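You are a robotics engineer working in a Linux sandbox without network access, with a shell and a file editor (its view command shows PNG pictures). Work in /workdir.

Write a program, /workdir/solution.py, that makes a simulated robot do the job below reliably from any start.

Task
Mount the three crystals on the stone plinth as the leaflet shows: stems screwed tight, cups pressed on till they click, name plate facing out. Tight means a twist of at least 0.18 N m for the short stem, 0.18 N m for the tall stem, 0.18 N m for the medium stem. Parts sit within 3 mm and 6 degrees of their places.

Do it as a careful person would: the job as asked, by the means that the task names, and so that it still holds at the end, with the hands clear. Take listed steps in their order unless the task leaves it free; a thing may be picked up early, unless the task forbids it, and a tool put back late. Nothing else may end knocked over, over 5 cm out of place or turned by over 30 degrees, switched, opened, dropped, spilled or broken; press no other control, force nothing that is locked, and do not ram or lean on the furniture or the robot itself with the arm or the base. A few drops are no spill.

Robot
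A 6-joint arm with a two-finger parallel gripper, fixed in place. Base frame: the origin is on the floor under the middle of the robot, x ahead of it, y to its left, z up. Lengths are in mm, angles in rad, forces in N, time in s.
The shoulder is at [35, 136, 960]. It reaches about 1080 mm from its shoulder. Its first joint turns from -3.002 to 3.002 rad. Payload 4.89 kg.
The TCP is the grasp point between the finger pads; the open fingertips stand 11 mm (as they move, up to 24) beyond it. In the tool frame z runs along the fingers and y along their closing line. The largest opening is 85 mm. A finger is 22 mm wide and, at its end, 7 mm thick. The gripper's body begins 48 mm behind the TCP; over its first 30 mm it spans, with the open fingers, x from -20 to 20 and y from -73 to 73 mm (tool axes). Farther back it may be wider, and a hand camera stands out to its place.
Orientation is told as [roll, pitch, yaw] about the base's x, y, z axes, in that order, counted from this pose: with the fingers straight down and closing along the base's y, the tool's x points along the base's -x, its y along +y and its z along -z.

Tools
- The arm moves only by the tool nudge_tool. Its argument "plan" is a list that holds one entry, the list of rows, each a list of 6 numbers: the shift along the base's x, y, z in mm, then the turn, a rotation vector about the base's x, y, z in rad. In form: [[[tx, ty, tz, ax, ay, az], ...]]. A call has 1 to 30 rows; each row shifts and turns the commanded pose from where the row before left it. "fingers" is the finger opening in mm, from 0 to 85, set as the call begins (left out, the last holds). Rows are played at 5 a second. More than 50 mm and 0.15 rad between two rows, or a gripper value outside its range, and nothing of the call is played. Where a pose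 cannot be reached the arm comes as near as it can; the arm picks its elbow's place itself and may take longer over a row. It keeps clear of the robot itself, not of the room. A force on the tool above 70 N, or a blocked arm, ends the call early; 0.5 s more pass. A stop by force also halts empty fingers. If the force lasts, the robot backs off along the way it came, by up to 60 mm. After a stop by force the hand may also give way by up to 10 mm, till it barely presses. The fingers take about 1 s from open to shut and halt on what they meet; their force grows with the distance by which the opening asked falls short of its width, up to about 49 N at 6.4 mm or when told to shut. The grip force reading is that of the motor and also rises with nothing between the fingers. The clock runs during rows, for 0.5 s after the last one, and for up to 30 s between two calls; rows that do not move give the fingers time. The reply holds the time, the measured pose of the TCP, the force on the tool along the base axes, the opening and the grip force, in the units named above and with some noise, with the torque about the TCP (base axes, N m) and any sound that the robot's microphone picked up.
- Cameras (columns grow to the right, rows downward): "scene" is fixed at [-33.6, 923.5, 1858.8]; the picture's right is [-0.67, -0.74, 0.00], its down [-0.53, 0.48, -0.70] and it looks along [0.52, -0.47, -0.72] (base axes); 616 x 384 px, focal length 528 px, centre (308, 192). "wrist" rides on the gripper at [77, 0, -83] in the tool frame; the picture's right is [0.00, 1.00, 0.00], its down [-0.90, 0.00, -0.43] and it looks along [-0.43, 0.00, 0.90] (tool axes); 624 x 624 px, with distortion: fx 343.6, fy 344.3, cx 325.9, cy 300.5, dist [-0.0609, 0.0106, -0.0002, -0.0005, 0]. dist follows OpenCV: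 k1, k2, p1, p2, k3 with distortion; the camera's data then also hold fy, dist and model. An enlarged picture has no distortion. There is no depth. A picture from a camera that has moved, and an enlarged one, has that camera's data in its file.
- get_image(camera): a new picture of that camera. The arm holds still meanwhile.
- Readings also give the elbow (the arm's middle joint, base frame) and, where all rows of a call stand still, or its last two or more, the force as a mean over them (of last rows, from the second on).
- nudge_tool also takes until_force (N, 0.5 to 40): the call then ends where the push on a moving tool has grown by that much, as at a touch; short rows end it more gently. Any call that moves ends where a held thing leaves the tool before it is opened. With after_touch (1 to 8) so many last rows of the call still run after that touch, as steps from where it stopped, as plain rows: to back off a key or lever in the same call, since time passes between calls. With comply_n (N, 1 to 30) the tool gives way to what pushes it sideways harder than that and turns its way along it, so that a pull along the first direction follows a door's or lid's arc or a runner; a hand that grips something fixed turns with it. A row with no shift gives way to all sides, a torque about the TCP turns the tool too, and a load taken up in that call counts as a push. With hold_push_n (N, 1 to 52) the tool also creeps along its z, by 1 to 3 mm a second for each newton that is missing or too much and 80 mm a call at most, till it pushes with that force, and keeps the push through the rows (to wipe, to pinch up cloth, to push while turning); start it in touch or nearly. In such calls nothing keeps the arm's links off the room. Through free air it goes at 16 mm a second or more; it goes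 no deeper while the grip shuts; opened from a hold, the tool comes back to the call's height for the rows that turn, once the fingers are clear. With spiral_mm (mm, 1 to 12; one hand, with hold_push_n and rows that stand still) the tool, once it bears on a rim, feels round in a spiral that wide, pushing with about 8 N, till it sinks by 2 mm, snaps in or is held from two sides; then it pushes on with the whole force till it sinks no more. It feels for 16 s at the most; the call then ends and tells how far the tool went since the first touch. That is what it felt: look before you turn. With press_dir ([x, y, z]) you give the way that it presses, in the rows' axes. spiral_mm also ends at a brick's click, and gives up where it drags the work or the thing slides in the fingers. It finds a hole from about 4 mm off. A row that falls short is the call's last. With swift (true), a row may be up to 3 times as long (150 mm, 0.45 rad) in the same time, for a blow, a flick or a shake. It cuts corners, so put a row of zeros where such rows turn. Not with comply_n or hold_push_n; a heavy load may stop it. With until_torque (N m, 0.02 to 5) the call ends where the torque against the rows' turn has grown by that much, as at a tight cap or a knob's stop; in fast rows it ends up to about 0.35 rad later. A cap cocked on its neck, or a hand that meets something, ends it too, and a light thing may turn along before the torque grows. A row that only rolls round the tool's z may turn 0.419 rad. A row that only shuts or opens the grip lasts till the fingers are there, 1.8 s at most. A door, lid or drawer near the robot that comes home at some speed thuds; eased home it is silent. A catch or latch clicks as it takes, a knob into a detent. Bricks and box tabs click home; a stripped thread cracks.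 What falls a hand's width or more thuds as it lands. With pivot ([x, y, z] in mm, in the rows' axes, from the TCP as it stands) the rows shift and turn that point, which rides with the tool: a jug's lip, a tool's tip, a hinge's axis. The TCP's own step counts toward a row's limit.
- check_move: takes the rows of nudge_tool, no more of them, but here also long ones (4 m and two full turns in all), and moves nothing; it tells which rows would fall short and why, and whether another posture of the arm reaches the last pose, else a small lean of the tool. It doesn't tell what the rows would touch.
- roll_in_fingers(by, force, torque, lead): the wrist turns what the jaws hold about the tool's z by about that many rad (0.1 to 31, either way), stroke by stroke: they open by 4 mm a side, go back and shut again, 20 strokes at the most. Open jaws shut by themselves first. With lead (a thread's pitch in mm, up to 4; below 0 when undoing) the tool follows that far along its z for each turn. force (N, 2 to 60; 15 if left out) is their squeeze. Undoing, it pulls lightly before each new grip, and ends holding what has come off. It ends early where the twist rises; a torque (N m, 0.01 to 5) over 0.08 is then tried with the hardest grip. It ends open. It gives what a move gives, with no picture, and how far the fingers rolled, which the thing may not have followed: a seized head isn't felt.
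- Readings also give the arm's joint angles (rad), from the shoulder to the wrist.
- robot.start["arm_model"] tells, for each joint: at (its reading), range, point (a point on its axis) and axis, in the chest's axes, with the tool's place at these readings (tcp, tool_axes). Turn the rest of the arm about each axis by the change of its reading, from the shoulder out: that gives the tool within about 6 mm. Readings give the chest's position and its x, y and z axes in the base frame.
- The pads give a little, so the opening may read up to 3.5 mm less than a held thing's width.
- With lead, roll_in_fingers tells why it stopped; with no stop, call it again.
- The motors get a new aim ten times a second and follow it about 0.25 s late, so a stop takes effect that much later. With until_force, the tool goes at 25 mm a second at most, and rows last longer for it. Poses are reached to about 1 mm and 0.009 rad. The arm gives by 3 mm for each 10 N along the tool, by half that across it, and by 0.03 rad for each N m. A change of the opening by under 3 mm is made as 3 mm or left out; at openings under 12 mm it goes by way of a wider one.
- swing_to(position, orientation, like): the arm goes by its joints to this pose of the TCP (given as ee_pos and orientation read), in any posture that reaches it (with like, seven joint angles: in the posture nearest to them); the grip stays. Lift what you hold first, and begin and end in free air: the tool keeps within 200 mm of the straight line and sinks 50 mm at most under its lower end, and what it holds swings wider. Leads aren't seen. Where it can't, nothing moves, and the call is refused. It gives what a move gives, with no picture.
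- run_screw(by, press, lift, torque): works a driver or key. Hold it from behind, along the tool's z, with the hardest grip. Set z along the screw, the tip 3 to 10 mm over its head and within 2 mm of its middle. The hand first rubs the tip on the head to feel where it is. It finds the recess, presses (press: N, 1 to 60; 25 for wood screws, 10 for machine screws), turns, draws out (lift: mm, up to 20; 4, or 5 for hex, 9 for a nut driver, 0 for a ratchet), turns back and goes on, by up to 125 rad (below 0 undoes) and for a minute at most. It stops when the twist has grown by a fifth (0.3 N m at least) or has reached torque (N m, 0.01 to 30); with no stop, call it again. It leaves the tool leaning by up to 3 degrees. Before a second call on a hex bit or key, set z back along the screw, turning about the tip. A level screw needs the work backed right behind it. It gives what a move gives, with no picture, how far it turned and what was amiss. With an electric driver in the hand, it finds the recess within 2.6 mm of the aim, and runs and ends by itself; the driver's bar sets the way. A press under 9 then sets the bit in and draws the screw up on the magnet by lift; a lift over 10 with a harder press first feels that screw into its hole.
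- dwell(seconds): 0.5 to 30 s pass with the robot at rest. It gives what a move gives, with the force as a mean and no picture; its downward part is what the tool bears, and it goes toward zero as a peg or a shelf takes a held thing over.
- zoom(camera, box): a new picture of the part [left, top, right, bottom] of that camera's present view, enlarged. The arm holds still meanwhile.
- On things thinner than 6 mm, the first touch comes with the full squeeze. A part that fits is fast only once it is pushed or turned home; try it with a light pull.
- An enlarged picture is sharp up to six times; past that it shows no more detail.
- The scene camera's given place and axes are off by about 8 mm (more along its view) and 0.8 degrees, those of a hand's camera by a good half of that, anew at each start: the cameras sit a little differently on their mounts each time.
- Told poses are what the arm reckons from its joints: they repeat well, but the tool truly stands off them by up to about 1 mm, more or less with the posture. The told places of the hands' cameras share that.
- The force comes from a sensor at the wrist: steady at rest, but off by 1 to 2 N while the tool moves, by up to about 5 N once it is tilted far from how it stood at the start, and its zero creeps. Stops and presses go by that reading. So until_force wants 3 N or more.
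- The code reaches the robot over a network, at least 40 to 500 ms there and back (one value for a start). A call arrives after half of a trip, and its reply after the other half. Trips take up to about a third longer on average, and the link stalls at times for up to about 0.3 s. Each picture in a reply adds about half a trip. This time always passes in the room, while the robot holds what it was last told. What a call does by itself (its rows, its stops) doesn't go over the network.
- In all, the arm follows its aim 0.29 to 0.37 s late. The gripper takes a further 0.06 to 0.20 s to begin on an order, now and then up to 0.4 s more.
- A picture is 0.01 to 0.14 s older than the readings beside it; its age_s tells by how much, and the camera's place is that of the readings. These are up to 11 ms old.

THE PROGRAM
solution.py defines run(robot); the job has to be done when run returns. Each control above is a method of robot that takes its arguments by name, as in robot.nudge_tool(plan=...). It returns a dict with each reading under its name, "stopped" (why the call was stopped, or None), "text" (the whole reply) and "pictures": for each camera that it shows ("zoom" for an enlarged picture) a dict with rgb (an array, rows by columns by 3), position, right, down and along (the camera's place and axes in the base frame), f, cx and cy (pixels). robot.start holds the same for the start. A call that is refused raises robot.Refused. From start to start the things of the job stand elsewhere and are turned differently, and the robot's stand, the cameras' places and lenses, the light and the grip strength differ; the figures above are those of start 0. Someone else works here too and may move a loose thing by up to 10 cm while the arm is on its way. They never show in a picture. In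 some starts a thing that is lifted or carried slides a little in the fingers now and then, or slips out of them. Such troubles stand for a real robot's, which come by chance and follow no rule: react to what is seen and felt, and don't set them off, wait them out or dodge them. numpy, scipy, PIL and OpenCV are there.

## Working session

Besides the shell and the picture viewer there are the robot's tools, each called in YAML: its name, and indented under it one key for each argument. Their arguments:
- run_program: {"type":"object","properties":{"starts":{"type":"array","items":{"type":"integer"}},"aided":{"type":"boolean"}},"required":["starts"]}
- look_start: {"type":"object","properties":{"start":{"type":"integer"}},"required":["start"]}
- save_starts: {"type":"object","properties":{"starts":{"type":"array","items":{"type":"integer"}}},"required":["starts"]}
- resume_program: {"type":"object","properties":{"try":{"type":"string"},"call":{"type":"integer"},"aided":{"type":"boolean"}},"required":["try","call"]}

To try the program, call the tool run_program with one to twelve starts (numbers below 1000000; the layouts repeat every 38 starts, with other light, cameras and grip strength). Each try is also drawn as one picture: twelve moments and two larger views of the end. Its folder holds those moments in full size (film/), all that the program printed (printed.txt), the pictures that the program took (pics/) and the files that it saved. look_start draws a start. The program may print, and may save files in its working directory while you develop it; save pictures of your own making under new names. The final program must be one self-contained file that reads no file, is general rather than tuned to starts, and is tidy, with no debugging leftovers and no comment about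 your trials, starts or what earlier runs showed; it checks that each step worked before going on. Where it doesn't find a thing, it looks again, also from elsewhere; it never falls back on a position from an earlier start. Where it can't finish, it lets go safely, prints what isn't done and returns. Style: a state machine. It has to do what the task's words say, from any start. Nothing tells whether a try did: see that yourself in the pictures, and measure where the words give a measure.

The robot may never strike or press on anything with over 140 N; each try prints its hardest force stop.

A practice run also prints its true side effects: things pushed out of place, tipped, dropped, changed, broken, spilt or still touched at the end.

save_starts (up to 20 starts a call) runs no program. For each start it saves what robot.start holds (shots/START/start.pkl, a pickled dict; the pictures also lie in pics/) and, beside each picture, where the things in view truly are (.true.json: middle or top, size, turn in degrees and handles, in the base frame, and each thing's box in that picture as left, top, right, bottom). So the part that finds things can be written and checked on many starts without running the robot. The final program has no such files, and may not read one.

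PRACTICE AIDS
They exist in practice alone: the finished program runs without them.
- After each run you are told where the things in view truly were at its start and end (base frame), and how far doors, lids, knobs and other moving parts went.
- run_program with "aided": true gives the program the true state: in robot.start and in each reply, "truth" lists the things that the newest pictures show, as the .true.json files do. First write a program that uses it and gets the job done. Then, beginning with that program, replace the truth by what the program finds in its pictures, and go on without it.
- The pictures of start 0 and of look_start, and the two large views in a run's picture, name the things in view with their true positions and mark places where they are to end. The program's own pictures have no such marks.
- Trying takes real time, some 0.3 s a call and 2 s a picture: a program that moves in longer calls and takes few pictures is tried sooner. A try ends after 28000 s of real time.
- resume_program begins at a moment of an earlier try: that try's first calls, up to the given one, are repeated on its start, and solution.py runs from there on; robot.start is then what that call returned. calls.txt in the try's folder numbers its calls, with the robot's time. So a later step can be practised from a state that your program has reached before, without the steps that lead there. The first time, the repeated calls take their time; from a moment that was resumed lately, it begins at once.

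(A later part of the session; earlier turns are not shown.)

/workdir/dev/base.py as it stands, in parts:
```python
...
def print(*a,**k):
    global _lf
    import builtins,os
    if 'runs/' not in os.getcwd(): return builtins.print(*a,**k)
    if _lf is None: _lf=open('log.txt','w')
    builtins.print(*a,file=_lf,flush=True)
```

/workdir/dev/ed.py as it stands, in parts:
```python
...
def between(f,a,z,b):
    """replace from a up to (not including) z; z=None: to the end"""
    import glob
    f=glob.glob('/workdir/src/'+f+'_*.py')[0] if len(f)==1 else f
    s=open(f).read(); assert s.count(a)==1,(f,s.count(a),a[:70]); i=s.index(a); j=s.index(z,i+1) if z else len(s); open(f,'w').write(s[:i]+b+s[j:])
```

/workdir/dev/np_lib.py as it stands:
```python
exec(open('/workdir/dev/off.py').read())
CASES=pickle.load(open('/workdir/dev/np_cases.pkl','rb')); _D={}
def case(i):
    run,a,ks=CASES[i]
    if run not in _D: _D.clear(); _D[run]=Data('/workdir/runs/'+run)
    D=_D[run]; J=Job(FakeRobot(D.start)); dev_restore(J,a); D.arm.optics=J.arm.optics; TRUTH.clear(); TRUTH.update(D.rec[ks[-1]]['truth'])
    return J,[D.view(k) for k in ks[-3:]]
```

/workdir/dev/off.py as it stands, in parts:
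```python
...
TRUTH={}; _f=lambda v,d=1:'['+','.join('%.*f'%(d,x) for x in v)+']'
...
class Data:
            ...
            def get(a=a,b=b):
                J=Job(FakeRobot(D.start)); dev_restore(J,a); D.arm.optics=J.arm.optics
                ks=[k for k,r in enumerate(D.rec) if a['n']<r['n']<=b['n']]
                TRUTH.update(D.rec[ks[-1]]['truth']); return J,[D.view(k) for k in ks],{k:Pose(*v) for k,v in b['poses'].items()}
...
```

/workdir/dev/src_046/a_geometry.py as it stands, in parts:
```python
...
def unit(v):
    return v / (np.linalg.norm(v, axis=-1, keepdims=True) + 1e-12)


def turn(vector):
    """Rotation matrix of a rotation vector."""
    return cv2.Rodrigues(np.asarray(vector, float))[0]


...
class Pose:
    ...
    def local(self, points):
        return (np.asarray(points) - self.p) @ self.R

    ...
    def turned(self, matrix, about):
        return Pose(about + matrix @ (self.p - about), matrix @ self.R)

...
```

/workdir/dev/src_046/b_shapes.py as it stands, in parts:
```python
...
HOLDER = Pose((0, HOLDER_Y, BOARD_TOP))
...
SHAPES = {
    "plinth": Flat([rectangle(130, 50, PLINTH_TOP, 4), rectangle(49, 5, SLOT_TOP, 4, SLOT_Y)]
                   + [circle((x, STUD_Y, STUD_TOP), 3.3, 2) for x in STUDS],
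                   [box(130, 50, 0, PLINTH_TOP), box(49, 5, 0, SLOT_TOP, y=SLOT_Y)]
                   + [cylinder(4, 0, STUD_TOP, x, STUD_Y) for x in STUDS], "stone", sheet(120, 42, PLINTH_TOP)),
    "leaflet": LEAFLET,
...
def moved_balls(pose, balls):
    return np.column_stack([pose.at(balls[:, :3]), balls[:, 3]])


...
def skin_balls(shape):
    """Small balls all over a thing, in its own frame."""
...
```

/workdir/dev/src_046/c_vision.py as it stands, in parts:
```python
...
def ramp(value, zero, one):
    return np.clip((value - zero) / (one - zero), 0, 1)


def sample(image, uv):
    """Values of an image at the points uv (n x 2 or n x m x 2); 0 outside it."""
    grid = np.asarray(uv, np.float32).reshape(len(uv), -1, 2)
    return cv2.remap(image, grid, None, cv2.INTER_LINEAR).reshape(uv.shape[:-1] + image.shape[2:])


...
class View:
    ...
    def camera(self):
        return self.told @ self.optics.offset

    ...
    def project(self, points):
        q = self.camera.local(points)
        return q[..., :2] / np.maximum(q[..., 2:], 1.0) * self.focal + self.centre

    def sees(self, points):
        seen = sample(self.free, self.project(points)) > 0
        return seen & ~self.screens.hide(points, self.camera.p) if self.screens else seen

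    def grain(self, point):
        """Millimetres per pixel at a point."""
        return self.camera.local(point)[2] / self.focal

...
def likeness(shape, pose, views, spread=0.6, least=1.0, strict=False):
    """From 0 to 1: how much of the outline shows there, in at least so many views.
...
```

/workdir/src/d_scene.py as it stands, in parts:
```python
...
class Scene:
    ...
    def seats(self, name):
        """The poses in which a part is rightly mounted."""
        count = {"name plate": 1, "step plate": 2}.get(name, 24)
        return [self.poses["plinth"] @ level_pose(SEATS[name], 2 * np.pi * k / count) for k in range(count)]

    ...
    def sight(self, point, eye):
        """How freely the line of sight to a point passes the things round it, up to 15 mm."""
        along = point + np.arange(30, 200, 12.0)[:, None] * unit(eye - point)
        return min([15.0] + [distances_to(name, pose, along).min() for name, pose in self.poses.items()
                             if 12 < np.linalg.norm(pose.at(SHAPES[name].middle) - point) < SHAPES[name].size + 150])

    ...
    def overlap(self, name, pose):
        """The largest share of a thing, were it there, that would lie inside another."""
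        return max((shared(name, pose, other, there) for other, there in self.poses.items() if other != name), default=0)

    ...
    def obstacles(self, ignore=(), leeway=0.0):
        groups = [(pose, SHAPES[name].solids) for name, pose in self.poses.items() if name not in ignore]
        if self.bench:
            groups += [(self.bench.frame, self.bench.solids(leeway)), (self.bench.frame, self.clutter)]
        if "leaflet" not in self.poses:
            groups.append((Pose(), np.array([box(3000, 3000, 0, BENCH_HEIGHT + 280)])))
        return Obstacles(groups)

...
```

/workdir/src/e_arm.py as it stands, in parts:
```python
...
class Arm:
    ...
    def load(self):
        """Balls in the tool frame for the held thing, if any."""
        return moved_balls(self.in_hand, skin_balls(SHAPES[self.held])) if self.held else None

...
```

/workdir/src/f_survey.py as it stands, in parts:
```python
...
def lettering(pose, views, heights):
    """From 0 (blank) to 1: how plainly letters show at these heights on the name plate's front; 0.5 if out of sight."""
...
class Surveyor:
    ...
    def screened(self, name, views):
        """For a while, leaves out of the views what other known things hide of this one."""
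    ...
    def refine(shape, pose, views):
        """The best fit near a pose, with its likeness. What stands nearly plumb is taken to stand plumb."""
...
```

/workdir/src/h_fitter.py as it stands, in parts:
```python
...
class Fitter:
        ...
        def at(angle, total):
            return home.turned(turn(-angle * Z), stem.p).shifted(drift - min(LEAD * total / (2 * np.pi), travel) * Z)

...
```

```bash
cd /workdir && cat src/i_job.py && diff dev/src_046/f_survey.py src/f_survey.py
```

```text
# ---------------------------------------------------------------- the job

UNREADABLE = (ValueError, LookupError, cv2.error)  # what evaluating a picture that shows nothing of use may raise


class Job:
    """The state machine. Each state is a method that does one step, checks it and returns the next state."""

    PATIENCE = 20  # setbacks and extra moves allowed for one part

    def __init__(self, robot):
        self.scene = Scene()
        self.arm = Arm(robot, self.scene)
        self.surveyor = Surveyor(self.arm, self.scene)
        self.planner = Planner(self.arm, self.scene)
        self.fitter = Fitter(self.arm, self.scene)
        self.surveyed = False
        self.origin = None  # where the plinth stood at first
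        self.hauls = 3  # rounds left in which it may be drawn nearer
        self.plinth_fresh = False  # whether the plinth was measured anew for the due part
        self.errands = []  # (part, place to keep it away from) for parts to be moved before their turn
        self.fastened = set()  # stems that came tight and cups that clicked
        self.name = self.move = self.trouble = None
        self.setbacks = 0  # with the due part
        self.stumbles = 0  # setbacks since it was last taken
        self.misses = 0  # tries at its seat that failed since the plinth was measured

    def work(self):
        state = self.survey
        state = dev_first(self, state)  # DEV
        while state:
            try:
                dev_state(self, state)  # DEV
                state = state()
            except (Trouble, *UNREADABLE) as trouble:
                isinstance(trouble, Trouble) or print("CRASH", __import__("traceback").format_exc())  # DEV
                print(f"Setback: {trouble}.")
                self.trouble = trouble
                self.setbacks += 1
                state = self.recover if self.setbacks <= self.PATIENCE else self.give_up

    @property
    def twist(self):
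        """Makes each new look after a setback come from elsewhere."""
        return (0.0, 0.6, -0.6)[self.setbacks % 3]

    def survey(self):
        self.surveyor.overview(self.twist / 2)
        self.surveyor.measure_plinth()
        self.surveyed, self.origin = True, self.scene.poses["plinth"].p
        return self.search

    def search(self):
        if self.name in self.scene.poses and self.name not in self.scene.mounted:
            self.surveyor.doubt(self.name)
        self.surveyor.search(getattr(self.trouble, "near", None), self.twist)
        self.errands = [(name, None) for name in WAISTS if name in self.scene.poses and name != self.scene.due
                        and name not in self.scene.mounted and self.planner.shut_in_later(name)]
        return self.locate

    def locate(self):
        if not self.scene.due:
            return self.review
        if self.hauls and not self.errands:
            return self.draw_near
        self.name = self.errands[0][0] if self.errands else self.scene.due
        if self.errands and self.name not in self.scene.poses:
            self.errands.pop(0)
            return self.locate
        self.scene.place(self.name, self.surveyor.inspect(self.name, self.twist))
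        return self.plan_errand if self.errands else self.decide

    def draw_near(self):
        """Draws the bare plinth a little nearer if it stands at the very end of the arm's reach."""
        shift = self.planner.shortfall(self.origin)
        if np.linalg.norm(shift) < 12:
            self.hauls = 0
            return self.locate
        self.hauls -= 1
        blockers = self.planner.in_the_way(shift)
        self.errands = [(name, self.origin) for name in blockers if name in WAISTS]
        shove = not blockers and self.planner.haul(shift)
        print("HAUL", shift.round(1), blockers, bool(shove))  # DEV
        if shove:
            self.fitter.shove(*shove)
            self.surveyor.remeasure_plinth(self.twist)
        return self.locate

    def plan_errand(self):
        self.move = self.planner.plan(self.name, False, shun=self.errands[0][1])
        if not self.move:
            self.errands.pop(0)
        return self.grasp if self.move else self.locate

    def seated(self, name):
        aside, up, angle = self.scene.misfit(name, self.scene.poses[name])
        print("MISFIT", name, round(aside, 1), round(up, 1), round(angle, 3))  # DEV
        if name == "name plate":
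            return self.scene.slotted() and ((aside < 2.8 and angle < 0.07) or name in self.fastened)
        return np.hypot(aside, up) < 2.8 and angle < 0.1

    def started(self, name):
        """Whether a part is on its stud or pin or in its slot, from where it is not to be pulled."""
        if name == "name plate":
            return self.scene.slotted()
        aside, up, angle = self.scene.misfit(name, self.scene.poses[name])
        return name in STEMS + CUPS and aside < 3.5 and up < 7.5 and angle < 0.15

    def decide(self):
        """Ticks the due part off if it is seen to be mounted; otherwise plans its next move."""
        scene, name = self.scene, self.name
        if not self.seated(name) and (self.misses or scene.misfit(name, scene.poses[name])[0] < 15):
            self.surveyor.remeasure_plinth(self.twist)
            self.plinth_fresh, self.misses = True, 0
        if self.seated(name) and (name in self.fastened or name not in STEMS + CUPS):
            print(f"Mounted: {name}.")
            scene.mounted.append(name)
            self.plinth_fresh, self.setbacks, self.misses = False, 0, 0
            return self.locate
        self.fastened.discard(name)
        if name in CUPS and self.started(name):
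            return self.press
        if name == "name plate" and self.started(name):
            seat = scene.seats(name)[0]  # the shutting fingers will set it plumb
            scene.place(name, seat @ Pose(seat.local(scene.poses[name].p) * X))
        self.move = self.planner.in_place(name) if self.started(name) else self.planner.plan(name)
        return self.grasp if self.move else self.make_room

    def make_room(self):
        """For a part that cannot be taken: has a neighbour moved, or pushes the part itself out of its corner."""
        name, point = self.name, self.scene.poses[self.name].p
        blocker = self.planner.blocker(name)
        if blocker:
            self.errands.append((blocker, point))
            raise Trouble(f"the {blocker} is in the way of the {name}")
        if self.scene.at_seat(name) and self.setbacks < 4:
            raise Trouble(f"the {name} seems to sit askew")
        shove = not self.started(name) and self.planner.shove(name)
        if not shove:
            raise Lost(f"there is no way to take the {name}", point)
        self.fitter.shove(*shove)
        raise Trouble(f"the {name} had to be pushed clear")

    def grasp(self):
        move, self.stumbles = self.move, 0
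        print("MOVE", move.name, move.final, "w", move.grip.width, "slant", round(np.degrees(move.grip.slant)), "open", move.opening, "merit", round(move.merit, 1), move.goal.p.round(0), round(move.goal.axis[2], 2))  # DEV
        self.planner.tried[move.name].append(self.scene.poses[move.name] @ move.grip.hand)
        self.fitter.take(move)
        if move.final and self.started(move.name):
            return self.fasten
        self.fitter.lift()
        return self.carry

    def redirect(self, mount):
        """Chooses a goal for the held part as it now sits in the fingers; after repeated setbacks, one elsewhere."""
        slid = apart(SHAPES[self.name], self.arm.in_hand, self.move.grip.hand.inverse())
        mount = mount and self.move.final and (slid < 6 or self.name not in STEMS + CUPS)
        move = self.planner.amend(self.move, mount, self.move.goal.p if self.stumbles > 2 else None)
        self.move = move or self.move
        return self.carry if move else self.put_back

    def carry(self):
        """Takes the held part to above its goal and sees that it has not slid in the fingers."""
        arm, name, move = self.arm, self.name, self.move
        if apart(SHAPES[name], arm.in_hand, move.grip.hand.inverse()) > 3:
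            return self.redirect(True)
        height = HOVER + ENTRY[name] * (move.final or name == "name plate")
        arm.travel((move.goal @ arm.in_hand.inverse()).shifted(height * Z))
        if self.fitter.check_hold() > 3:
            raise Trouble(f"the {name} slid in the fingers")
        return self.insert if move.final else self.set_down

    def set_down(self):
        goal = self.move.goal
        if self.name == "name plate" and abs(goal.R[2, 0]) > 0.9:
            self.fitter.slot_in(goal)
        else:
            self.fitter.hover(goal, HOVER)
            left = self.fitter.lower(goal.shifted(-4 * Z)) - 4
            if left > 5.5 and not self.fitter.edge_on and self.fitter.check_hold() < 3:
                self.scene.mark(goal.p + left * Z)
                raise Trouble(f"something is under the {self.name}")
        self.fitter.let_go(self.arm.gap + RELEASE + 3)
        if self.errands:
            self.errands.pop(0)
        else:
            self.setbacks += 1
        return self.locate if self.setbacks <= self.PATIENCE else self.give_up

    def put_back(self):
        """Returns the held part to where it was taken from."""
        arm, place = self.arm, self.scene.poses[self.arm.held]
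        arm.travel((place @ arm.in_hand.inverse()).shifted(HOVER * Z))
        self.fitter.lower(place)
        self.fitter.let_go(arm.gap + 6)
        raise Trouble(f"the {self.name} had to be put back")

    def shed(self):
        """Lays the held part down by touch alone: at a free place or, failing that, right below."""
        arm, name = self.arm, self.arm.held
        for _, point in self.planner.free_spots(name, None):
            with contextlib.suppress(Trouble):
                arm.travel(arm.kinematics.posed(point + (2 * SHAPES[name].size + 40) * Z, arm.wrist()))
                break
        if arm.held:
            arm.straight(arm.aim.shifted((self.scene.bench.level - arm.aim.p[2]) * Z), stride=3.0, until_force=4.0)
            self.fitter.let_go(arm.gap + RELEASE + 3)
        raise Lost(f"the {name} had to be laid down", arm.tool.p)

    def insert(self):
        """Sees that the plinth is where it was, and lowers the held part to its seat."""
        self.misses += 1
        if not self.plinth_fresh and not self.surveyor.plinth_in_place():
            raise Trouble("the plinth is not where it was")
        self.fitter.insert(self.move.goal)
        self.misses = 0
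        return self.fasten if self.name in STEMS + CUPS else self.release

    def fasten(self):
        fitter = self.fitter
        home = fitter.screw() if self.name in STEMS else fitter.press() if self.name in CUPS else fitter.straighten()
        home = home and not (globals().get("DEV_TIPS") and self.name in CUPS)  # DEV
        if not home:
            raise Trouble(f"the {self.name} is not fast yet")
        self.fastened.add(self.name)
        return self.locate

    def press(self):
        move = self.planner.pressing(self.name)
        if not (move and self.fitter.press_with_tips(move)):
            raise Trouble(f"the {self.name} could not be pressed home")
        self.fastened.add(self.name)
        return self.locate

    def release(self):
        self.fitter.let_go(self.arm.gap + RELEASE)
        self.scene.place(self.name, self.move.goal)
        self.setbacks += 1
        return self.locate if self.setbacks <= self.PATIENCE + 1 else self.give_up

    def review(self):
        """Looks once more at the crystals, which only rest in their cups."""
        for name in CRYSTALS:
            self.scene.mounted.remove(name)
            self.scene.place(name, self.surveyor.inspect(name, self.twist))
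            if not self.seated(name):
                raise Trouble(f"the {name} has shifted")
            self.scene.mounted.append(name)
        return self.withdraw

    def recover(self):
        """Gets clear after a setback. A held part that missed its seat is set down, to be measured anew."""
        arm = self.arm
        arm.back_off()
        if not self.surveyed:
            return self.survey
        if not arm.held:
            return self.search if isinstance(self.trouble, Lost) else self.locate
        self.stumbles += 1
        if self.stumbles > 4 or self.fitter.check_hold() == np.inf:
            return self.shed
        return self.redirect(not self.misses)

    def give_up(self):
        """Lets go of what is held, as gently as it can."""
        with contextlib.suppress(Trouble, *UNREADABLE):
            self.arm.back_off()
            if self.arm.held:
                self.shed()
        with contextlib.suppress(Trouble):
            if self.arm.held:
                self.fitter.let_go(self.arm.gap + RELEASE)
        return self.withdraw

    def withdraw(self):
        with contextlib.suppress(Trouble):
            self.arm.travel(self.arm.home)
        undone = [name for name in SEATS if name not in self.scene.mounted]
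        print(f"Not done: {', '.join(undone)}." if undone else "The crystal stand is complete.")


def run(robot):
    robot = Spy(robot)  # DEV
    Job(robot).work()
61c61
<     titles = [lettering(flip, views, (21, 22.5, 24)) for flip in flips]
---
>     titles = [max(lettering(flip, views, (z, z + 1.5, z + 3)) for z in (21, 24)) for flip in flips]
221,224c221
<         if scene.due and scene.due not in scene.poses:
<             for pose in (scene.seats(scene.due)[0].shifted(up * Z) for up in (5.0, 2.5, 0.0)):
<                 if self.judge(scene.due, pose, views) > SURE + 0.1:
<                     scene.poses[scene.due] = pose
---
>         self.read_berths(scene.due, views)
225a223
>         self.read_berths("name plate", views)
263c261
<         """Finds the two boards, the name plate in its holder and the step plate on its rest."""
---
>         """Finds the two boards and the step plate on its rest."""
279,281c277,295
<         if "name plate" not in poses and "crystal board" in poses:
<             if self.judge("name plate", poses["crystal board"] @ HOLDER, views) > SURE:
<                 poses["name plate"] = poses["crystal board"] @ HOLDER
---
> 
>     def berths(self, name, views):
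>         """(likeness, pose) pairs for a part at its seat, if it is due, and for the name plate in its holder."""
>         scene = self.scene
>         places = scene.seats(name)[:1] if name == scene.due else []
>         if name == "name plate":
>             places += [scene.poses["crystal board"] @ HOLDER] if "crystal board" in scene.poses else []
>             poses = [place @ facing @ Pose(R=turn(lean * X))
>                      for place in places for facing in (Pose(), HALF_TURN) for lean in (0.0, -0.1, 0.1)]
>         else:
>             poses = [place.shifted(up * Z) for place in places for up in (0.0, 2.5, 5.0)]
>         return [(self.judge(name, pose, views), pose) for pose in poses]
> 
>     def read_berths(self, name, views):
>         """Notes a missing part that is plainly seen at one of those places."""
>         if name and name not in self.scene.poses:
>             score, pose = max(self.berths(name, views), key=lambda entry: entry[0], default=(0, None))
>             if score > SURE + 0.1 * (name == self.scene.due):
>                 self.scene.poses[name] = pose
354c368,369
<                 found = kept.get(name, []) * leaning + self.candidates(name, views, near, radius, leaning)[:6]
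---
>                 found = self.candidates(name, views, near, radius, leaning)[:6]
>                 found += kept.get(name, []) if leaning else self.berths(name, views)
378,379c393,394
<     def look_round(self, point, radius, distance, twist=0.0):
<         """Pictures of what is within radius of a point, from up to three sides."""
---
>     def look_round(self, point, radius, distance, twist=0.0, face=Z):
>         """Pictures of what is within radius of a point, from three sides and if possible not edge-on to a face."""
390c405
<                                 + self.scene.sight(point, eye) / 30))
---
>                                 + self.scene.sight(point, eye) / 30 + 2 * min(abs(ray @ face), 0.35)))
446c461,462
<         views = self.look_round(pose.at(shape.middle), shape.size + 25, max(230, 2.3 * shape.size), twist)
---
>         face = pose.R[:, 1] if name == "name plate" else Z
>         views = self.look_round(pose.at(shape.middle), shape.size + 25, max(230, 2.3 * shape.size), twist, face)
```

```bash
cd /workdir && grep -n "class NamePlate" -A 45 src/b_shapes.py; grep -n "HOLDER\b\|LYING\|HALF_TURN" src/*.py | head -30; grep -n "def likeness" -A 40 src/c_vision.py; cat dev/off.py | head -70
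```

```text
75:class NamePlate(Flat):
76-    """A thin plate on its long edge. Its black front looks toward -y; its back is brass and its rim glossy."""
77-
78-    def __init__(self, hx, hy, height):
79-        sides = []
80-        for a, b, c in ((X, Y, Z), (Y, Z, X), (Z, X, Y)):
81-            for u, v in itertools.product((-b, b), (-c, c)):
82-                ends = (np.array([-a, a]) + u + v + Z) * [hx, hy, height / 2]
83-                sides.append((*ends, (u, v)))
84-        self.facets = Facets(sides, 2)
85-        super().__init__([self.facets.edges], [box(hx, hy, 0, height)], "black",
86-                         [(x, 0, height / 2 + z) for x, z, _ in sheet(hx - 3, height / 2 - 3, 0)])
87-
88-    def outline(self, eye):
89-        return self.facets.outline(eye)
90-
91-    def colour_from(self, eye):
92-        facing = unit(eye - self.middle)[1]
93-        return "brass" if facing > 0.1 else "black" if facing < -0.1 else "gloss"
94-
95-
96-class Turned(Shape):
97-    """A solid of revolution about z, given by its profile (radius, height) from the foot up."""
98-
99-    STEP = 1.6
100-    symmetry = None
101-
102-    def __init__(self, profile, solids, colour):
103-        self.profile = np.array(profile, float)
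104-        self.solids = np.array(solids, float)
105-        self.colour = colour
106-        self.radius, self.height = self.profile.max(0)
107-        self.middle = self.height / 2 * Z
108-        self.size = np.hypot(self.radius, self.height / 2)
109-        section = np.zeros((int(4 * self.height) + 9, int(8 * self.radius) + 17), np.uint8)
110-        self._middle = section.shape[1] // 2
111-        both = np.vstack([self.profile, self.profile[::-1] * [-1, 1]])
112-        cv2.fillPoly(section, [np.rint(4 * both + [self._middle, 4]).astype(np.int32)], 1)
113-        self._section = cv2.erode(section, np.ones((5, 5), np.uint8))
114-        cloud = np.random.default_rng(0).uniform([-self.radius, -self.radius, 0],
115-                                                 [self.radius, self.radius, self.height], (900, 3))
116-        self.patch = cloud[self._inside(cloud)][:120]
117-        self._cache = {}
118-
119-    def _inside(self, points):
120-        rows, columns = self._section.shape
src/b_shapes.py:231:HOLDER = Pose((0, HOLDER_Y, BOARD_TOP))
src/b_shapes.py:232:HALF_TURN = level_pose((0, 0, 0), np.pi)
src/b_shapes.py:233:LYING = Pose((0, 15, 1.5), turn(np.pi / 2 * X))  # the name plate, flat with its middle over the origin
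src/f_survey.py:42:            for x, lean, facing, side in itertools.product(offsets, leans, (Pose(), HALF_TURN), (-1, 1))]
src/f_survey.py:271:                          * (0.2 + likeness(SHAPES["name plate"], pose @ HOLDER, views, 1.0, strict=True)), pose)
src/f_survey.py:272:                         for _, board in found for pose in (board, board @ HALF_TURN)]
src/f_survey.py:283:            places += [scene.poses["crystal board"] @ HOLDER] if "crystal board" in scene.poses else []
src/f_survey.py:285:                     for place in places for facing in (Pose(), HALF_TURN) for lean in (0.0, -0.1, 0.1)]
src/f_survey.py:300:        rests = [Pose()] if name == "step plate" else [LYING, LYING @ HALF_TURN]
src/f_survey.py:315:            rough += ends_in(scene.poses["crystal board"] @ HOLDER, range(-30, 31, 10), (-0.2, -0.1, 0, 0.1, 0.2))[::2]
src/g_planner.py:83:        yield grip._replace(hand=LYING.inverse() @ grip.hand)
src/g_planner.py:84:        yield grip._replace(hand=LYING.inverse() @ HALF_TURN @ grip.hand)
src/g_planner.py:290:        places = [(merit - 4 * abs(swing), level_pose(point, yaw_of(point) + swing) @ end @ LYING @ face)
src/g_planner.py:292:                  for end in (Pose(), HALF_TURN) for face in (Pose(), HALF_TURN)]
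src/g_planner.py:313:                yield self.to_end(self.scene.poses["crystal board"] @ HOLDER.shifted(x * X) for x in (-22, 22))
268:def likeness(shape, pose, views, spread=0.6, least=1.0, strict=False):
269-    """From 0 to 1: how much of the outline shows there, in at least so many views.
270-
271-    Its colour must be right too; for pale things only if strict, as the hand's shadow dulls them from close by.
272-    """
273-    found = traces(views, shape, pose, 3 * spread)
274-    if not found:
275-        return 0.0
276-    edge = sum(trace.found(spread) for trace in found) / (sum(trace.weights.sum() for trace in found) + 3)
277-    patch = pose.at(shape.patch)
278-    tones = np.concatenate([t.view.colour(t.colour, patch)[t.view.sees(patch)] for t in found])
279-    excused = shape.colour in ("white", "stone", "pink") and not strict
280-    colour = max(ramp(tones.sum() / (len(tones) + 1e-6), 0.15, 0.7), 0.85 * excused)
281-    return float(edge * colour * min(1.0, len(tones) / len(patch) / least))
282-
283-
284-def sweep(shape, views, spots, attitudes, grain, keep, count=4, allowed=lambda pose: True):
285-    """Tries the thing at all spots (n x 3) in all attitudes (poses relative to a spot); the best poses."""
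286-    scores = np.zeros((len(attitudes), len(spots)), np.float32)
287-    size = np.abs(shape.patch - shape.patch.mean(0)).max()
288-    tiles = np.unique(np.floor(spots[:, :2] / (70 * grain)), axis=0, return_inverse=True)[1].ravel()
289-    for tile in np.unique(tiles):
290-        members = np.flatnonzero(tiles == tile)
291-        middle = spots[members].mean(0)
292-        around = np.vstack([spots[members][::1 + len(members) // 20] + size * d for d in (X, -X, Y, -Y)])
293-        votes, seen = np.zeros((2, len(attitudes), len(members)))
294-        for view in best_views(views, around, count):
295-            view = view.plumb(middle[2], grain)
296-            eye, (rows, columns) = view.camera.p, view.free.shape
297-            table = view.edge_votes * (view.free > 0)
298-            for k, attitude in enumerate(attitudes):
299-                pose = attitude.shifted(middle)
300-                outline = shape.outline(pose.local(eye))
301-                outline = outline[::1 + len(outline) // 70]
302-                points, patch = pose.at(outline[:, :3]), pose.at(shape.patch[::1 + len(shape.patch) // 14])
303-                uv = view.project(points)
304-                along = view.project(points + outline[:, 3:6] @ pose.R.T) - uv
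305-                weights = outline[:, 6] * np.linalg.norm(along, axis=1)
306-                bins = np.rint(np.arctan2(along[:, 0], -along[:, 1]) / np.pi * view.BINS).astype(int) % view.BINS
307-                shifts = np.rint((spots[members] - middle)[:, :2] * [-1, 1] / view.grain(patch.mean(0))).astype(int)
308-                pixels = np.rint(np.vstack([uv, view.project(patch)])).astype(int)
"""offline harness: exec src, load a run's pictures"""
import glob,pickle,sys,time,os
sys.path.insert(0,'/workdir')
SRC=''.join(open(f).read() for f in sorted(glob.glob('/workdir/src/[a-z]_*.py')))
open('/tmp/allsrc_%d.py'%os.getpid(),'w').write(SRC)
exec(compile(SRC,'/tmp/allsrc_%d.py'%os.getpid(),'exec'))
TRUTH={}; _f=lambda v,d=1:'['+','.join('%.*f'%(d,x) for x in v)+']'
exec(open('/workdir/dev/state.py').read())
from PIL import Image
from mont import mont
np.set_printoptions(precision=2,suppress=True,linewidth=160)
cv2.setNumThreads(1)
class FakeRobot:
    class Refused(Exception): pass
    def __init__(s,start): s.start=pickle.load(open(f'/workdir/shots/{start%38}/start.pkl','rb'))
class Data:
    def __init__(s,d):
        s.d=d; s.rec=pickle.load(open(d+'/pics.pkl','rb')); s.files=sorted(glob.glob(d+'/pics/*zoom.png'),key=lambda f:int(os.path.basename(f).split('_')[0]))
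        s.start=int(d.split('start')[-1]); s.scene=Scene(); s.arm=Arm(FakeRobot(s.start),s.scene); s.sv=Surveyor(s.arm,s.scene)
    def view(s,k):
        v=View.of(dict(s.rec[k],rgb=np.array(Image.open(s.files[k]).convert('RGB'))),s.arm.optics,min(85,s.rec[k]['gap'])); v.file=s.files[k]; v.k=k; return v
    def idx(s,who):
        out=[]
        for k,r in enumerate(s.rec):
            if who in r['who']: out.append(k)
            elif out: break
        return out
    def views(s,who): return [s.view(k) for k in s.idx(who)]
    def basic(s):
        f=s.arm.robot.start['pictures']['scene']; w=f['position']+f['along']*(740-f['position'][2])/f['along'][2]
        s.sv.wide=s.views('overview'); s.sv.read_overview(750*heading(yaw_of(w))); s.near=s.views('measure_plinth'); s.sv.read_plinth(s.near)
        s.truth=s.rec[s.idx('fly_over')[-1]]['truth']
        return s
def true_flat(t): return level_pose([*t['centre'][:2],t['foot_top_z'][0]],np.radians(t['yaw']))
def draw(v,items,crop=None,size=400):
    im=np.array(Image.open(v.file).convert('RGB')); k=1; o=np.zeros(2)
    if crop is not None:
        c=v.project(crop[0]); r=crop[1]/v.grain(crop[0]); k=size/(2*r); o=c-r
        im=cv2.warpAffine(im,np.array([[k,0,-k*o[0]],[0,k,-k*o[1]]]),(size,size),flags=cv2.INTER_CUBIC)
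    for name,pose in items:
        sh=SHAPES[name]; e=sh.outline(pose.local(v.camera.p))
        for (u,w),wt in zip((v.project(pose.at(e[:,:3]))-o)*k,e[:,6]):
            if abs(u)<3000 and abs(w)<3000: cv2.circle(im,(int(u*8),int(w*8)),7,(0,255,0) if wt>0.5 else (0,200,255),-1,cv2.LINE_AA,3)
    return im
def ortho(v,frame,hx,hy,z,res=0.25):
    im=np.array(Image.open(v.file).convert('RGB'))
    pts=grid(frame,np.arange(-hx,hx,res),np.arange(-hy,hy,res))+z*Z
    im=np.ascontiguousarray(sample(im,v.project(pts)).transpose(1,0,2)[::-1])
    for x in np.arange(-(hx//10)*10,hx,10):
        for y in np.arange(-(hy//10)*10,hy,10): cv2.circle(im,(int((x+hx)/res),int((hy-y)/res)-1),2 if x%50==0 and y%50==0 else 1,(0,255,255) if x%50==0 and y%50==0 else (0,0,255),-1)
    return im
def load_scene(st):
    d=pickle.load(open(f'/workdir/scenes/{st}.pkl','rb')); sc=Scene(); sc.poses={n:Pose(*v) for n,v in d['poses'].items()}; sc.clutter=d['clutter']; b=d['bench']; sc.bench=Bench(Pose(b[0],b[1]),b[2],b[3])
    for n,p in sc.poses.items():
        if n in WAISTS and (p.axis[2]>0.98 or 'ball' in n): p=sc.poses[n]=p.turned(turn_onto(p.axis,Z),p.at(SHAPES[n].middle)); p.p[2]=sc.bench.level+sc.ground(p.p)
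    return sc,Arm(FakeRobot(int(st)),sc)
def load_job(run,call,k=0):
    S=[eval(l) for l in open(f'/workdir/runs/{run}/states.txt') if l.startswith("{'n': %s,"%call)][k]
    J=Job(FakeRobot(int(run.split('start')[-1]))); dev_restore(J,S); J.arm.tool=J.arm.aim; J.arm.joints=J.arm.kinematics.joints(J.arm.aim); return J
def why(J,pose,gap,load=None,spare=0.2,ignore=()):
    arm,sc=J.arm,J.scene; b=arm.bodies(pose,gap,load,spare)
    if b is None: return 'unreachable %s'%arm.kinematics.joints(pose)
    G={n:[(p,SHAPES[n].solids)] for n,p in sc.poses.items() if n!=arm.held and n not in ignore}; G['bench']=[(sc.bench.frame,sc.bench.solids())]
    if len(sc.clutter): G['clutter']=[(sc.bench.frame,sc.clutter)]
    return sorted((round(float(Obstacles(g).gap(x)),1),n,k) for n,g in G.items() for k,x in zip(('fingers','hand','arm','load'),b))[:2]
def states(run): return [eval(l) for l in open(f'/workdir/runs/{run}/states.txt')]
def inspections(run,name):
    """(job, views, truth) for each locate of name"""
    D=Data('/workdir/runs/'+run); S=states(run)
    for a,b in zip(S,S[1:]):
```

```bash
cd /workdir && cp -r src dev/src_050 && cat dev/ed.py && cat > /tmp/e1.py <<'EOF'
exec(open('/workdir/dev/ed.py').read())
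between('f','def lettering(','class Surveyor:','''def lettering(pose, views, heights):
    """From 0 (blank) to 1: how plainly letters show at these heights on the name plate's front; None if out of sight."""
    points = pose.at([(x, -1.5, z) for z in heights for x in np.arange(-32, 32, 0.5)])
    found = []
    for view in views:
        seen = view.sees(points)
        if seen.mean() > 0.6 and -unit(pose.local(view.camera.p))[1] > max(0.25, 0.65 * view.grain(pose.p)):
            light = np.log(sample(view.rgb, view.project(points)).mean(1) + 12).reshape(len(heights), -1)
            ripple = ndimage.uniform_filter1d(light, 3) - ndimage.uniform_filter1d(light, 17)
            found.append(np.median(np.abs(ripple.ravel()[seen])))
    return ramp(np.mean(found), 0.05, 0.12) if found else None


def read_name_plate(score, pose, views):
    return score, pose


''')
EOF
cat > /tmp/np1.py <<'EOF'
exec(open('/workdir/dev/np_lib.py').read())
N='name plate'; sh=SHAPES[N]
def raw(pose, views, heights):
    points = pose.at([(x, -1.5, z) for z in heights for x in np.arange(-32, 32, 0.5)])
    found = []
    for view in views:
        seen = view.sees(points)
        if seen.mean() > 0.6 and -unit(pose.local(view.camera.p))[1] > max(0.25, 0.65 * view.grain(pose.p)):
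            light = np.log(sample(view.rgb, view.project(points)).mean(1) + 12).reshape(len(heights), -1)
            ripple = ndimage.uniform_filter1d(light, 3) - ndimage.uniform_filter1d(light, 17)
            found.append(np.median(np.abs(ripple.ravel()[seen])))
    return np.mean(found) if found else -1
out=[]
part=int(sys.argv[1])
for i in range(part,len(CASES),2):
    J,views=case(i); sv=J.surveyor; sc=J.scene
    with sv.screened(N,views):
        s,p=sv.refine(sh,sc.poses[N],views)
        m=p.at(sh.middle); flips=[p]+[p.turned(turn(np.pi*p.R[:,k]),m) for k in (1,2,0)]
        T=[max(raw(f,views,(z,z+1.5,z+3)) for z in (21,24)) for f in flips]
        s2=likeness(sh,flips[2],views)
        per=[likeness(sh,p,[v],least=0.3) for v in views]
    fac=[-unit(p.local(v.camera.p)-sh.middle)[1] for v in views]
    t=TRUTH.get(N); d=np.linalg.norm(np.array(t['centre'])-m) if t else 999
    gap=sc.obstacles((N,)).gap(moved_balls(p, skin_balls(sh))); ov=sc.overlap(N,p)
    hold=np.linalg.norm((sc.poses['crystal board']@HOLDER).at(sh.middle)-m) if 'crystal board' in sc.poses else 999
    seat=np.linalg.norm(sc.seats(N)[0].at(sh.middle)-m)
    out.append(dict(i=i,run=CASES[i][0],s=s,s2=s2,T=T,fac=fac,per=per,d=d,gap=gap,ov=ov,hold=hold,seat=seat,up=p.R[2],p=(p.p,p.R),t=t))
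pickle.dump(out,open(f'/tmp/np1_{part}.pkl','wb'))
EOF
(OMP_NUM_THREADS=1 timeout 560 python /tmp/np1.py 0 & OMP_NUM_THREADS=1 timeout 560 python /tmp/np1.py 1; wait); ls -la /tmp/np1_*
```

```text
def sub(f,a,b):
    import glob
    f=glob.glob('/workdir/src/'+f+'_*.py')[0] if len(f)==1 else f
    s=open(f).read(); assert s.count(a)==1,(f,s.count(a),a[:70]); open(f,'w').write(s.replace(a,b))
def between(f,a,z,b):
    """replace from a up to (not including) z; z=None: to the end"""
    import glob
    f=glob.glob('/workdir/src/'+f+'_*.py')[0] if len(f)==1 else f
    s=open(f).read(); assert s.count(a)==1,(f,s.count(a),a[:70]); i=s.index(a); j=s.index(z,i+1) if z else len(s); open(f,'w').write(s[:i]+b+s[j:])
-rw-r--r-- 1 agent agent 61767 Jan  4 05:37 /tmp/np1_0.pkl
-rw-r--r-- 1 agent agent 61155 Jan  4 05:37 /tmp/np1_1.pkl
```

```bash
cd /workdir && cat > /tmp/np2.py <<'EOF'
import pickle,numpy as np
R=sorted(pickle.load(open('/tmp/np1_0.pkl','rb'))+pickle.load(open('/tmp/np1_1.pkl','rb')),key=lambda r:r['i'])
f=lambda v,d=2:' '.join('%.*f'%(d,x) for x in v)
def show(r): print(r['i'],r['run'][:3]+r['run'].split('start')[-1].rjust(4),'s',f([r['s'],r['s2']]),'T',f(r['T']).replace('-1.00','-'),'fac',f(r['fac'],1),'d%.0f gap%.0f ov%.2f'%(r['d'],r['gap'],r['ov']),'H' if r['hold']<9 else 'S' if r['seat']<9 else '-',f(r['up'],1))
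print('TRUE, title not plain or low score')
n=0
for r in R:
    if r['d']<4:
        n+=1
        if max(r['T'][:2])<0.085 or r['s']<0.55 or not(-7<r['gap']<3 and r['ov']<0.12) and r['hold']>9 and r['seat']>9: show(r)
print(n,'FALSE with s>0.36')
for r in R:
    if r['d']>=4 and max(r['s'],r['s2'])>0.36: show(r)
print('true: back ripple max',sorted(round(max(r['T'][2:]),2) for r in R if r['d']<4)[-12:])
print('in holder gap/ov',f(np.percentile([r['gap'] for r in R if r['d']<4 and r['hold']<9],[0,50,100])),f(np.percentile([r['ov'] for r in R if r['d']<4 and r['hold']<9],[0,50,100])))
print('in seat gap/ov',f(np.percentile([r['gap'] for r in R if r['d']<4 and r['seat']<9],[0,50,100])),f(np.percentile([r['ov'] for r in R if r['d']<4 and r['seat']<9],[0,50,100])))
EOF
python /tmp/np2.py
```

```text
TRUE, title not plain or low score
2 044  61 s 0.85 0.00 T - - 0.01 0.01 fac -0.8 -0.9 -0.8 d1 gap-0 ov0.00 - 0.0 1.0 0.0
3 044  61 s 0.83 0.00 T - - 0.01 0.01 fac -0.7 -0.9 -1.0 d1 gap-1 ov0.00 - 0.0 1.0 0.1
4 044  61 s 0.85 0.00 T - - 0.01 0.01 fac -0.8 -0.8 -1.0 d1 gap-0 ov0.00 - 0.0 1.0 -0.0
5 044  61 s 0.88 0.53 T 0.22 0.02 0.01 0.01 fac -0.5 -0.3 0.3 d1 gap-5 ov0.12 - 1.0 0.0 -0.0
6 044  61 s 0.85 0.85 T 0.27 0.02 - - fac 0.4 0.7 -0.1 d1 gap-5 ov0.12 - 1.0 0.0 0.0
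8 044  61 s 0.73 0.74 T - - 0.01 0.02 fac -0.1 0.2 -0.7 d1 gap-5 ov0.40 S -0.0 0.0 1.0
24 044  69 s 0.75 0.63 T - - 0.00 0.01 fac -0.0 0.2 -0.6 d1 gap-5 ov0.40 S -0.0 0.0 1.0
26 044  70 s 0.83 0.45 T - 0.02 0.00 0.02 fac -0.2 0.3 -0.6 d1 gap-5 ov0.40 S 0.0 0.0 1.0
32 045  73 s 0.72 0.33 T - 0.03 0.01 0.02 fac 0.3 -0.2 -0.6 d1 gap-5 ov0.40 S 0.0 0.0 1.0
34 045  74 s 0.57 0.55 T - - 0.01 - fac -0.4 -0.7 -0.5 d3 gap-5 ov0.40 S -0.0 0.0 1.0
35 045  74 s 0.67 0.40 T - - 0.01 0.01 fac -0.8 -0.6 -0.3 d0 gap-5 ov0.40 S -0.0 0.0 1.0
39 045  77 s 0.75 0.56 T - - 0.00 0.01 fac 0.1 0.2 -0.6 d1 gap-5 ov0.40 S -0.0 0.0 1.0
58 047  85 s 0.66 0.37 T - - 0.01 - fac -0.4 -0.7 -0.2 d2 gap-5 ov0.40 S -0.0 0.0 1.0
85 047  89 s 0.82 0.75 T - - - 0.02 fac 0.2 -0.1 -0.2 d1 gap-5 ov0.40 S 0.0 -0.0 1.0
87 048  74 s 0.65 0.43 T - - 0.00 - fac -0.2 -0.7 -0.5 d2 gap-5 ov0.40 S -0.0 0.0 1.0
89 048  86 s 0.73 0.44 T - - 0.01 0.03 fac -0.2 -0.8 -0.4 d2 gap-5 ov0.40 S -0.0 0.0 1.0
91 049 124 s 0.71 0.39 T - - 0.01 - fac -0.2 -0.8 -0.4 d3 gap-5 ov0.40 S -0.0 0.0 1.0
130 050  55 s 0.79 0.79 T - - 0.20 0.02 fac -0.3 -0.8 -0.5 d2 gap-6 ov0.40 H 0.0 -0.0 1.0
131 050  55 s 0.52 0.73 T 0.01 - 0.03 - fac 0.3 -0.3 0.5 d3 gap-5 ov0.40 S 0.0 -0.0 1.0
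136 050  55 s 0.70 0.00 T - - 0.00 - fac -0.5 -0.3 -0.8 d3 gap-5 ov0.40 S -0.0 0.0 1.0
143 050  68 s 0.85 0.85 T - - 0.26 0.02 fac -0.6 -0.4 -0.9 d1 gap-6 ov0.20 H -0.0 0.0 1.0
144 050  68 s 0.54 0.85 T 0.00 0.02 - - fac 0.4 0.4 0.8 d1 gap-5 ov0.40 S 0.0 -0.0 1.0
148 050  68 s 0.78 0.55 T - - 0.00 0.01 fac -0.3 -0.9 -0.3 d2 gap-5 ov0.40 S -0.0 0.0 1.0
151 050  85 s 0.87 0.35 T - - 0.00 0.01 fac 0.1 -0.5 -0.6 d1 gap-5 ov0.40 S -0.0 -0.0 1.0
164 050  85 s 0.80 0.61 T - - 0.01 0.01 fac -0.6 -0.9 -0.5 d1 gap-4 ov0.40 S 0.0 0.2 1.0
165 050  85 s 0.86 0.49 T - - 0.01 - fac -0.4 -0.4 -0.9 d2 gap-5 ov0.40 S 0.0 0.0 1.0
166 050  91 s 0.81 0.81 T - - 0.26 0.02 fac -0.8 -0.2 -0.4 d1 gap-6 ov0.20 H -0.0 -0.0 1.0
134 FALSE with s>0.36
48 047  81 s 0.79 0.79 T 0.18 - - - fac 0.4 -0.1 0.5 d7 gap-5 ov0.40 H 0.0 -0.0 1.0
57 047  85 s 0.71 0.41 T - - 0.00 - fac -0.2 0.0 -0.6 d4 gap-5 ov0.40 S 0.0 0.0 1.0
96 049  91 s 0.35 0.49 T 0.17 0.01 - - fac 0.7 0.3 0.0 d25 gap12 ov0.00 - -0.0 0.0 1.0
97 049  91 s 0.44 0.44 T 0.01 0.01 - - fac 0.5 0.6 0.2 d456 gap0 ov0.00 - 0.0 0.1 1.0
98 049  91 s 0.45 0.17 T - - 0.01 0.07 fac -0.2 -0.1 -0.8 d26 gap-1 ov0.00 - -0.0 0.2 -1.0
99 049  91 s 0.43 0.09 T - - 0.01 0.12 fac -0.9 -0.3 -0.7 d20 gap1 ov0.00 - 0.0 0.3 -1.0
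100 049  91 s 0.59 0.11 T - - 0.01 0.09 fac -0.3 -0.8 -0.2 d8 gap-0 ov0.00 S 0.0 0.2 -1.0
101 049  91 s 0.64 0.31 T - - 0.01 0.02 fac -0.3 -0.8 -0.1 d7 gap-1 ov0.00 S 0.0 0.3 -1.0
102 049  91 s 0.51 0.13 T - - 0.01 0.12 fac -0.9 -0.4 -0.4 d7 gap-2 ov0.00 S 0.0 0.4 -0.9
103 049  91 s 0.58 0.12 T - - 0.01 0.09 fac -0.6 -0.8 -0.2 d7 gap-2 ov0.00 S 0.0 0.3 -1.0
104 049  91 s 0.47 0.22 T - - 0.01 0.01 fac -0.0 -0.3 -0.6 d613 gap0 ov0.00 - -0.0 -0.1 -1.0
105 049  91 s 0.48 0.10 T - - 0.10 0.01 fac -0.3 -0.7 -0.3 d496 gap-10 ov0.00 - 0.0 0.9 -0.3
108 049  91 s 0.63 0.24 T - - 0.01 0.01 fac -0.5 -0.8 -0.0 d314 gap2 ov0.00 - -0.0 -0.0 -1.0
109 049  91 s 0.63 0.10 T - - 0.01 0.01 fac -0.1 -0.8 -0.5 d317 gap4 ov0.00 - -0.0 0.1 -1.0
110 049  91 s 0.65 0.15 T - - 0.01 0.01 fac -0.2 0.1 -0.4 d321 gap-2 ov0.00 H 0.0 -0.2 -1.0
112 049  91 s 0.57 0.37 T - - - 0.01 fac -0.3 0.1 -0.7 d320 gap-6 ov0.60 - 0.0 0.0 -1.0
113 049  91 s 0.55 0.02 T - - 0.01 0.01 fac -0.1 -0.8 -0.5 d319 gap1 ov0.00 - 0.0 0.2 -1.0
132 050  55 s 0.62 0.01 T - - 0.01 0.01 fac -0.9 -0.4 -0.5 d331 gap-2 ov0.20 - -0.0 0.9 -0.5
134 050  55 s 0.43 0.13 T - - 0.01 0.01 fac -0.6 -1.0 -0.7 d499 gap-2 ov0.00 - -0.0 1.0 -0.1
135 050  55 s 0.40 0.20 T - - 0.01 0.01 fac -0.9 -0.9 -0.6 d500 gap-4 ov0.00 - -0.0 1.0 0.0
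145 050  68 s 0.74 0.74 T - - 0.01 - fac -0.3 -0.8 -0.5 d276 gap-11 ov0.60 - 0.0 0.0 1.0
146 050  68 s 0.77 0.76 T - - 0.01 - fac -0.4 -0.8 -0.6 d275 gap-10 ov0.40 - 0.0 0.0 1.0
152 050  85 s 0.66 0.00 T - - 0.01 0.01 fac -0.5 -0.9 -0.5 d287 gap-2 ov0.35 - 0.0 0.9 -0.4
153 050  85 s 0.64 0.09 T - - 0.01 0.01 fac -0.8 -0.8 -0.4 d285 gap-2 ov0.35 - 0.0 0.9 -0.4
154 050  85 s 0.65 0.00 T - - 0.01 0.01 fac -1.0 -0.6 -0.4 d289 gap-5 ov0.68 - 0.0 0.9 -0.4
156 050  85 s 0.48 0.00 T - - 0.01 0.02 fac -1.0 -0.9 -0.7 d417 gap-5 ov0.62 - -0.0 1.0 -0.0
157 050  85 s 0.60 0.00 T - - 0.01 0.01 fac -0.9 -0.9 -0.9 d412 gap-9 ov1.00 - 0.1 1.0 -0.0
158 050  85 s 0.47 0.31 T - - 0.01 0.01 fac -0.6 -0.3 -0.2 d475 gap-14 ov0.00 - -0.0 0.9 0.5
159 050  85 s 0.73 0.04 T - - 0.01 0.01 fac -0.6 -0.9 -0.6 d309 gap1 ov0.00 - -0.0 0.9 -0.5
160 050  85 s 0.60 0.00 T - - 0.01 0.01 fac -0.6 -0.8 -0.0 d306 gap-2 ov0.00 - -0.0 0.7 -0.7
162 050  85 s 0.52 0.00 T - - 0.01 0.01 fac -1.0 -0.9 -0.8 d381 gap-3 ov0.60 - -0.0 1.0 -0.1
167 050  91 s 0.69 0.49 T - - 0.00 - fac -0.5 0.1 -0.5 d324 gap-15 ov0.88 - 0.1 0.1 1.0
168 050  91 s 0.64 0.28 T - - 0.01 0.01 fac -0.3 -0.6 -0.3 d24 gap-3 ov0.00 - -0.0 0.7 -0.7
169 050  91 s 0.66 0.12 T - - 0.01 0.01 fac -0.5 -0.3 -0.7 d17 gap7 ov0.00 - -0.0 0.6 -0.8
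170 050  91 s 0.61 0.03 T - - 0.01 0.01 fac -0.7 -0.5 -0.8 d17 gap8 ov0.00 - 0.0 0.7 -0.8
171 050  91 s 0.73 0.23 T - - 0.01 0.01 fac -0.2 -0.6 -0.2 d17 gap-0 ov0.00 - -0.0 0.5 -0.8
172 050  91 s 0.61 0.26 T - - 0.01 0.01 fac -0.5 0.2 -0.6 d16 gap10 ov0.00 - -0.0 0.7 -0.7
173 050  91 s 0.60 0.07 T - - 0.01 0.01 fac -0.7 -0.9 -0.6 d32 gap5 ov0.00 - -0.0 0.9 -0.4
true: back ripple max [np.float64(0.02), np.float64(0.02), np.float64(0.02), np.float64(0.02), np.float64(0.02), np.float64(0.02), np.float64(0.02), np.float64(0.03), np.float64(0.03), np.float64(0.2), np.float64(0.26), np.float64(0.26)]
in holder gap/ov -5.97 -5.69 -5.48 0.20 0.20 0.40
in seat gap/ov -5.48 -4.77 -3.61 0.23 0.40 0.40
```

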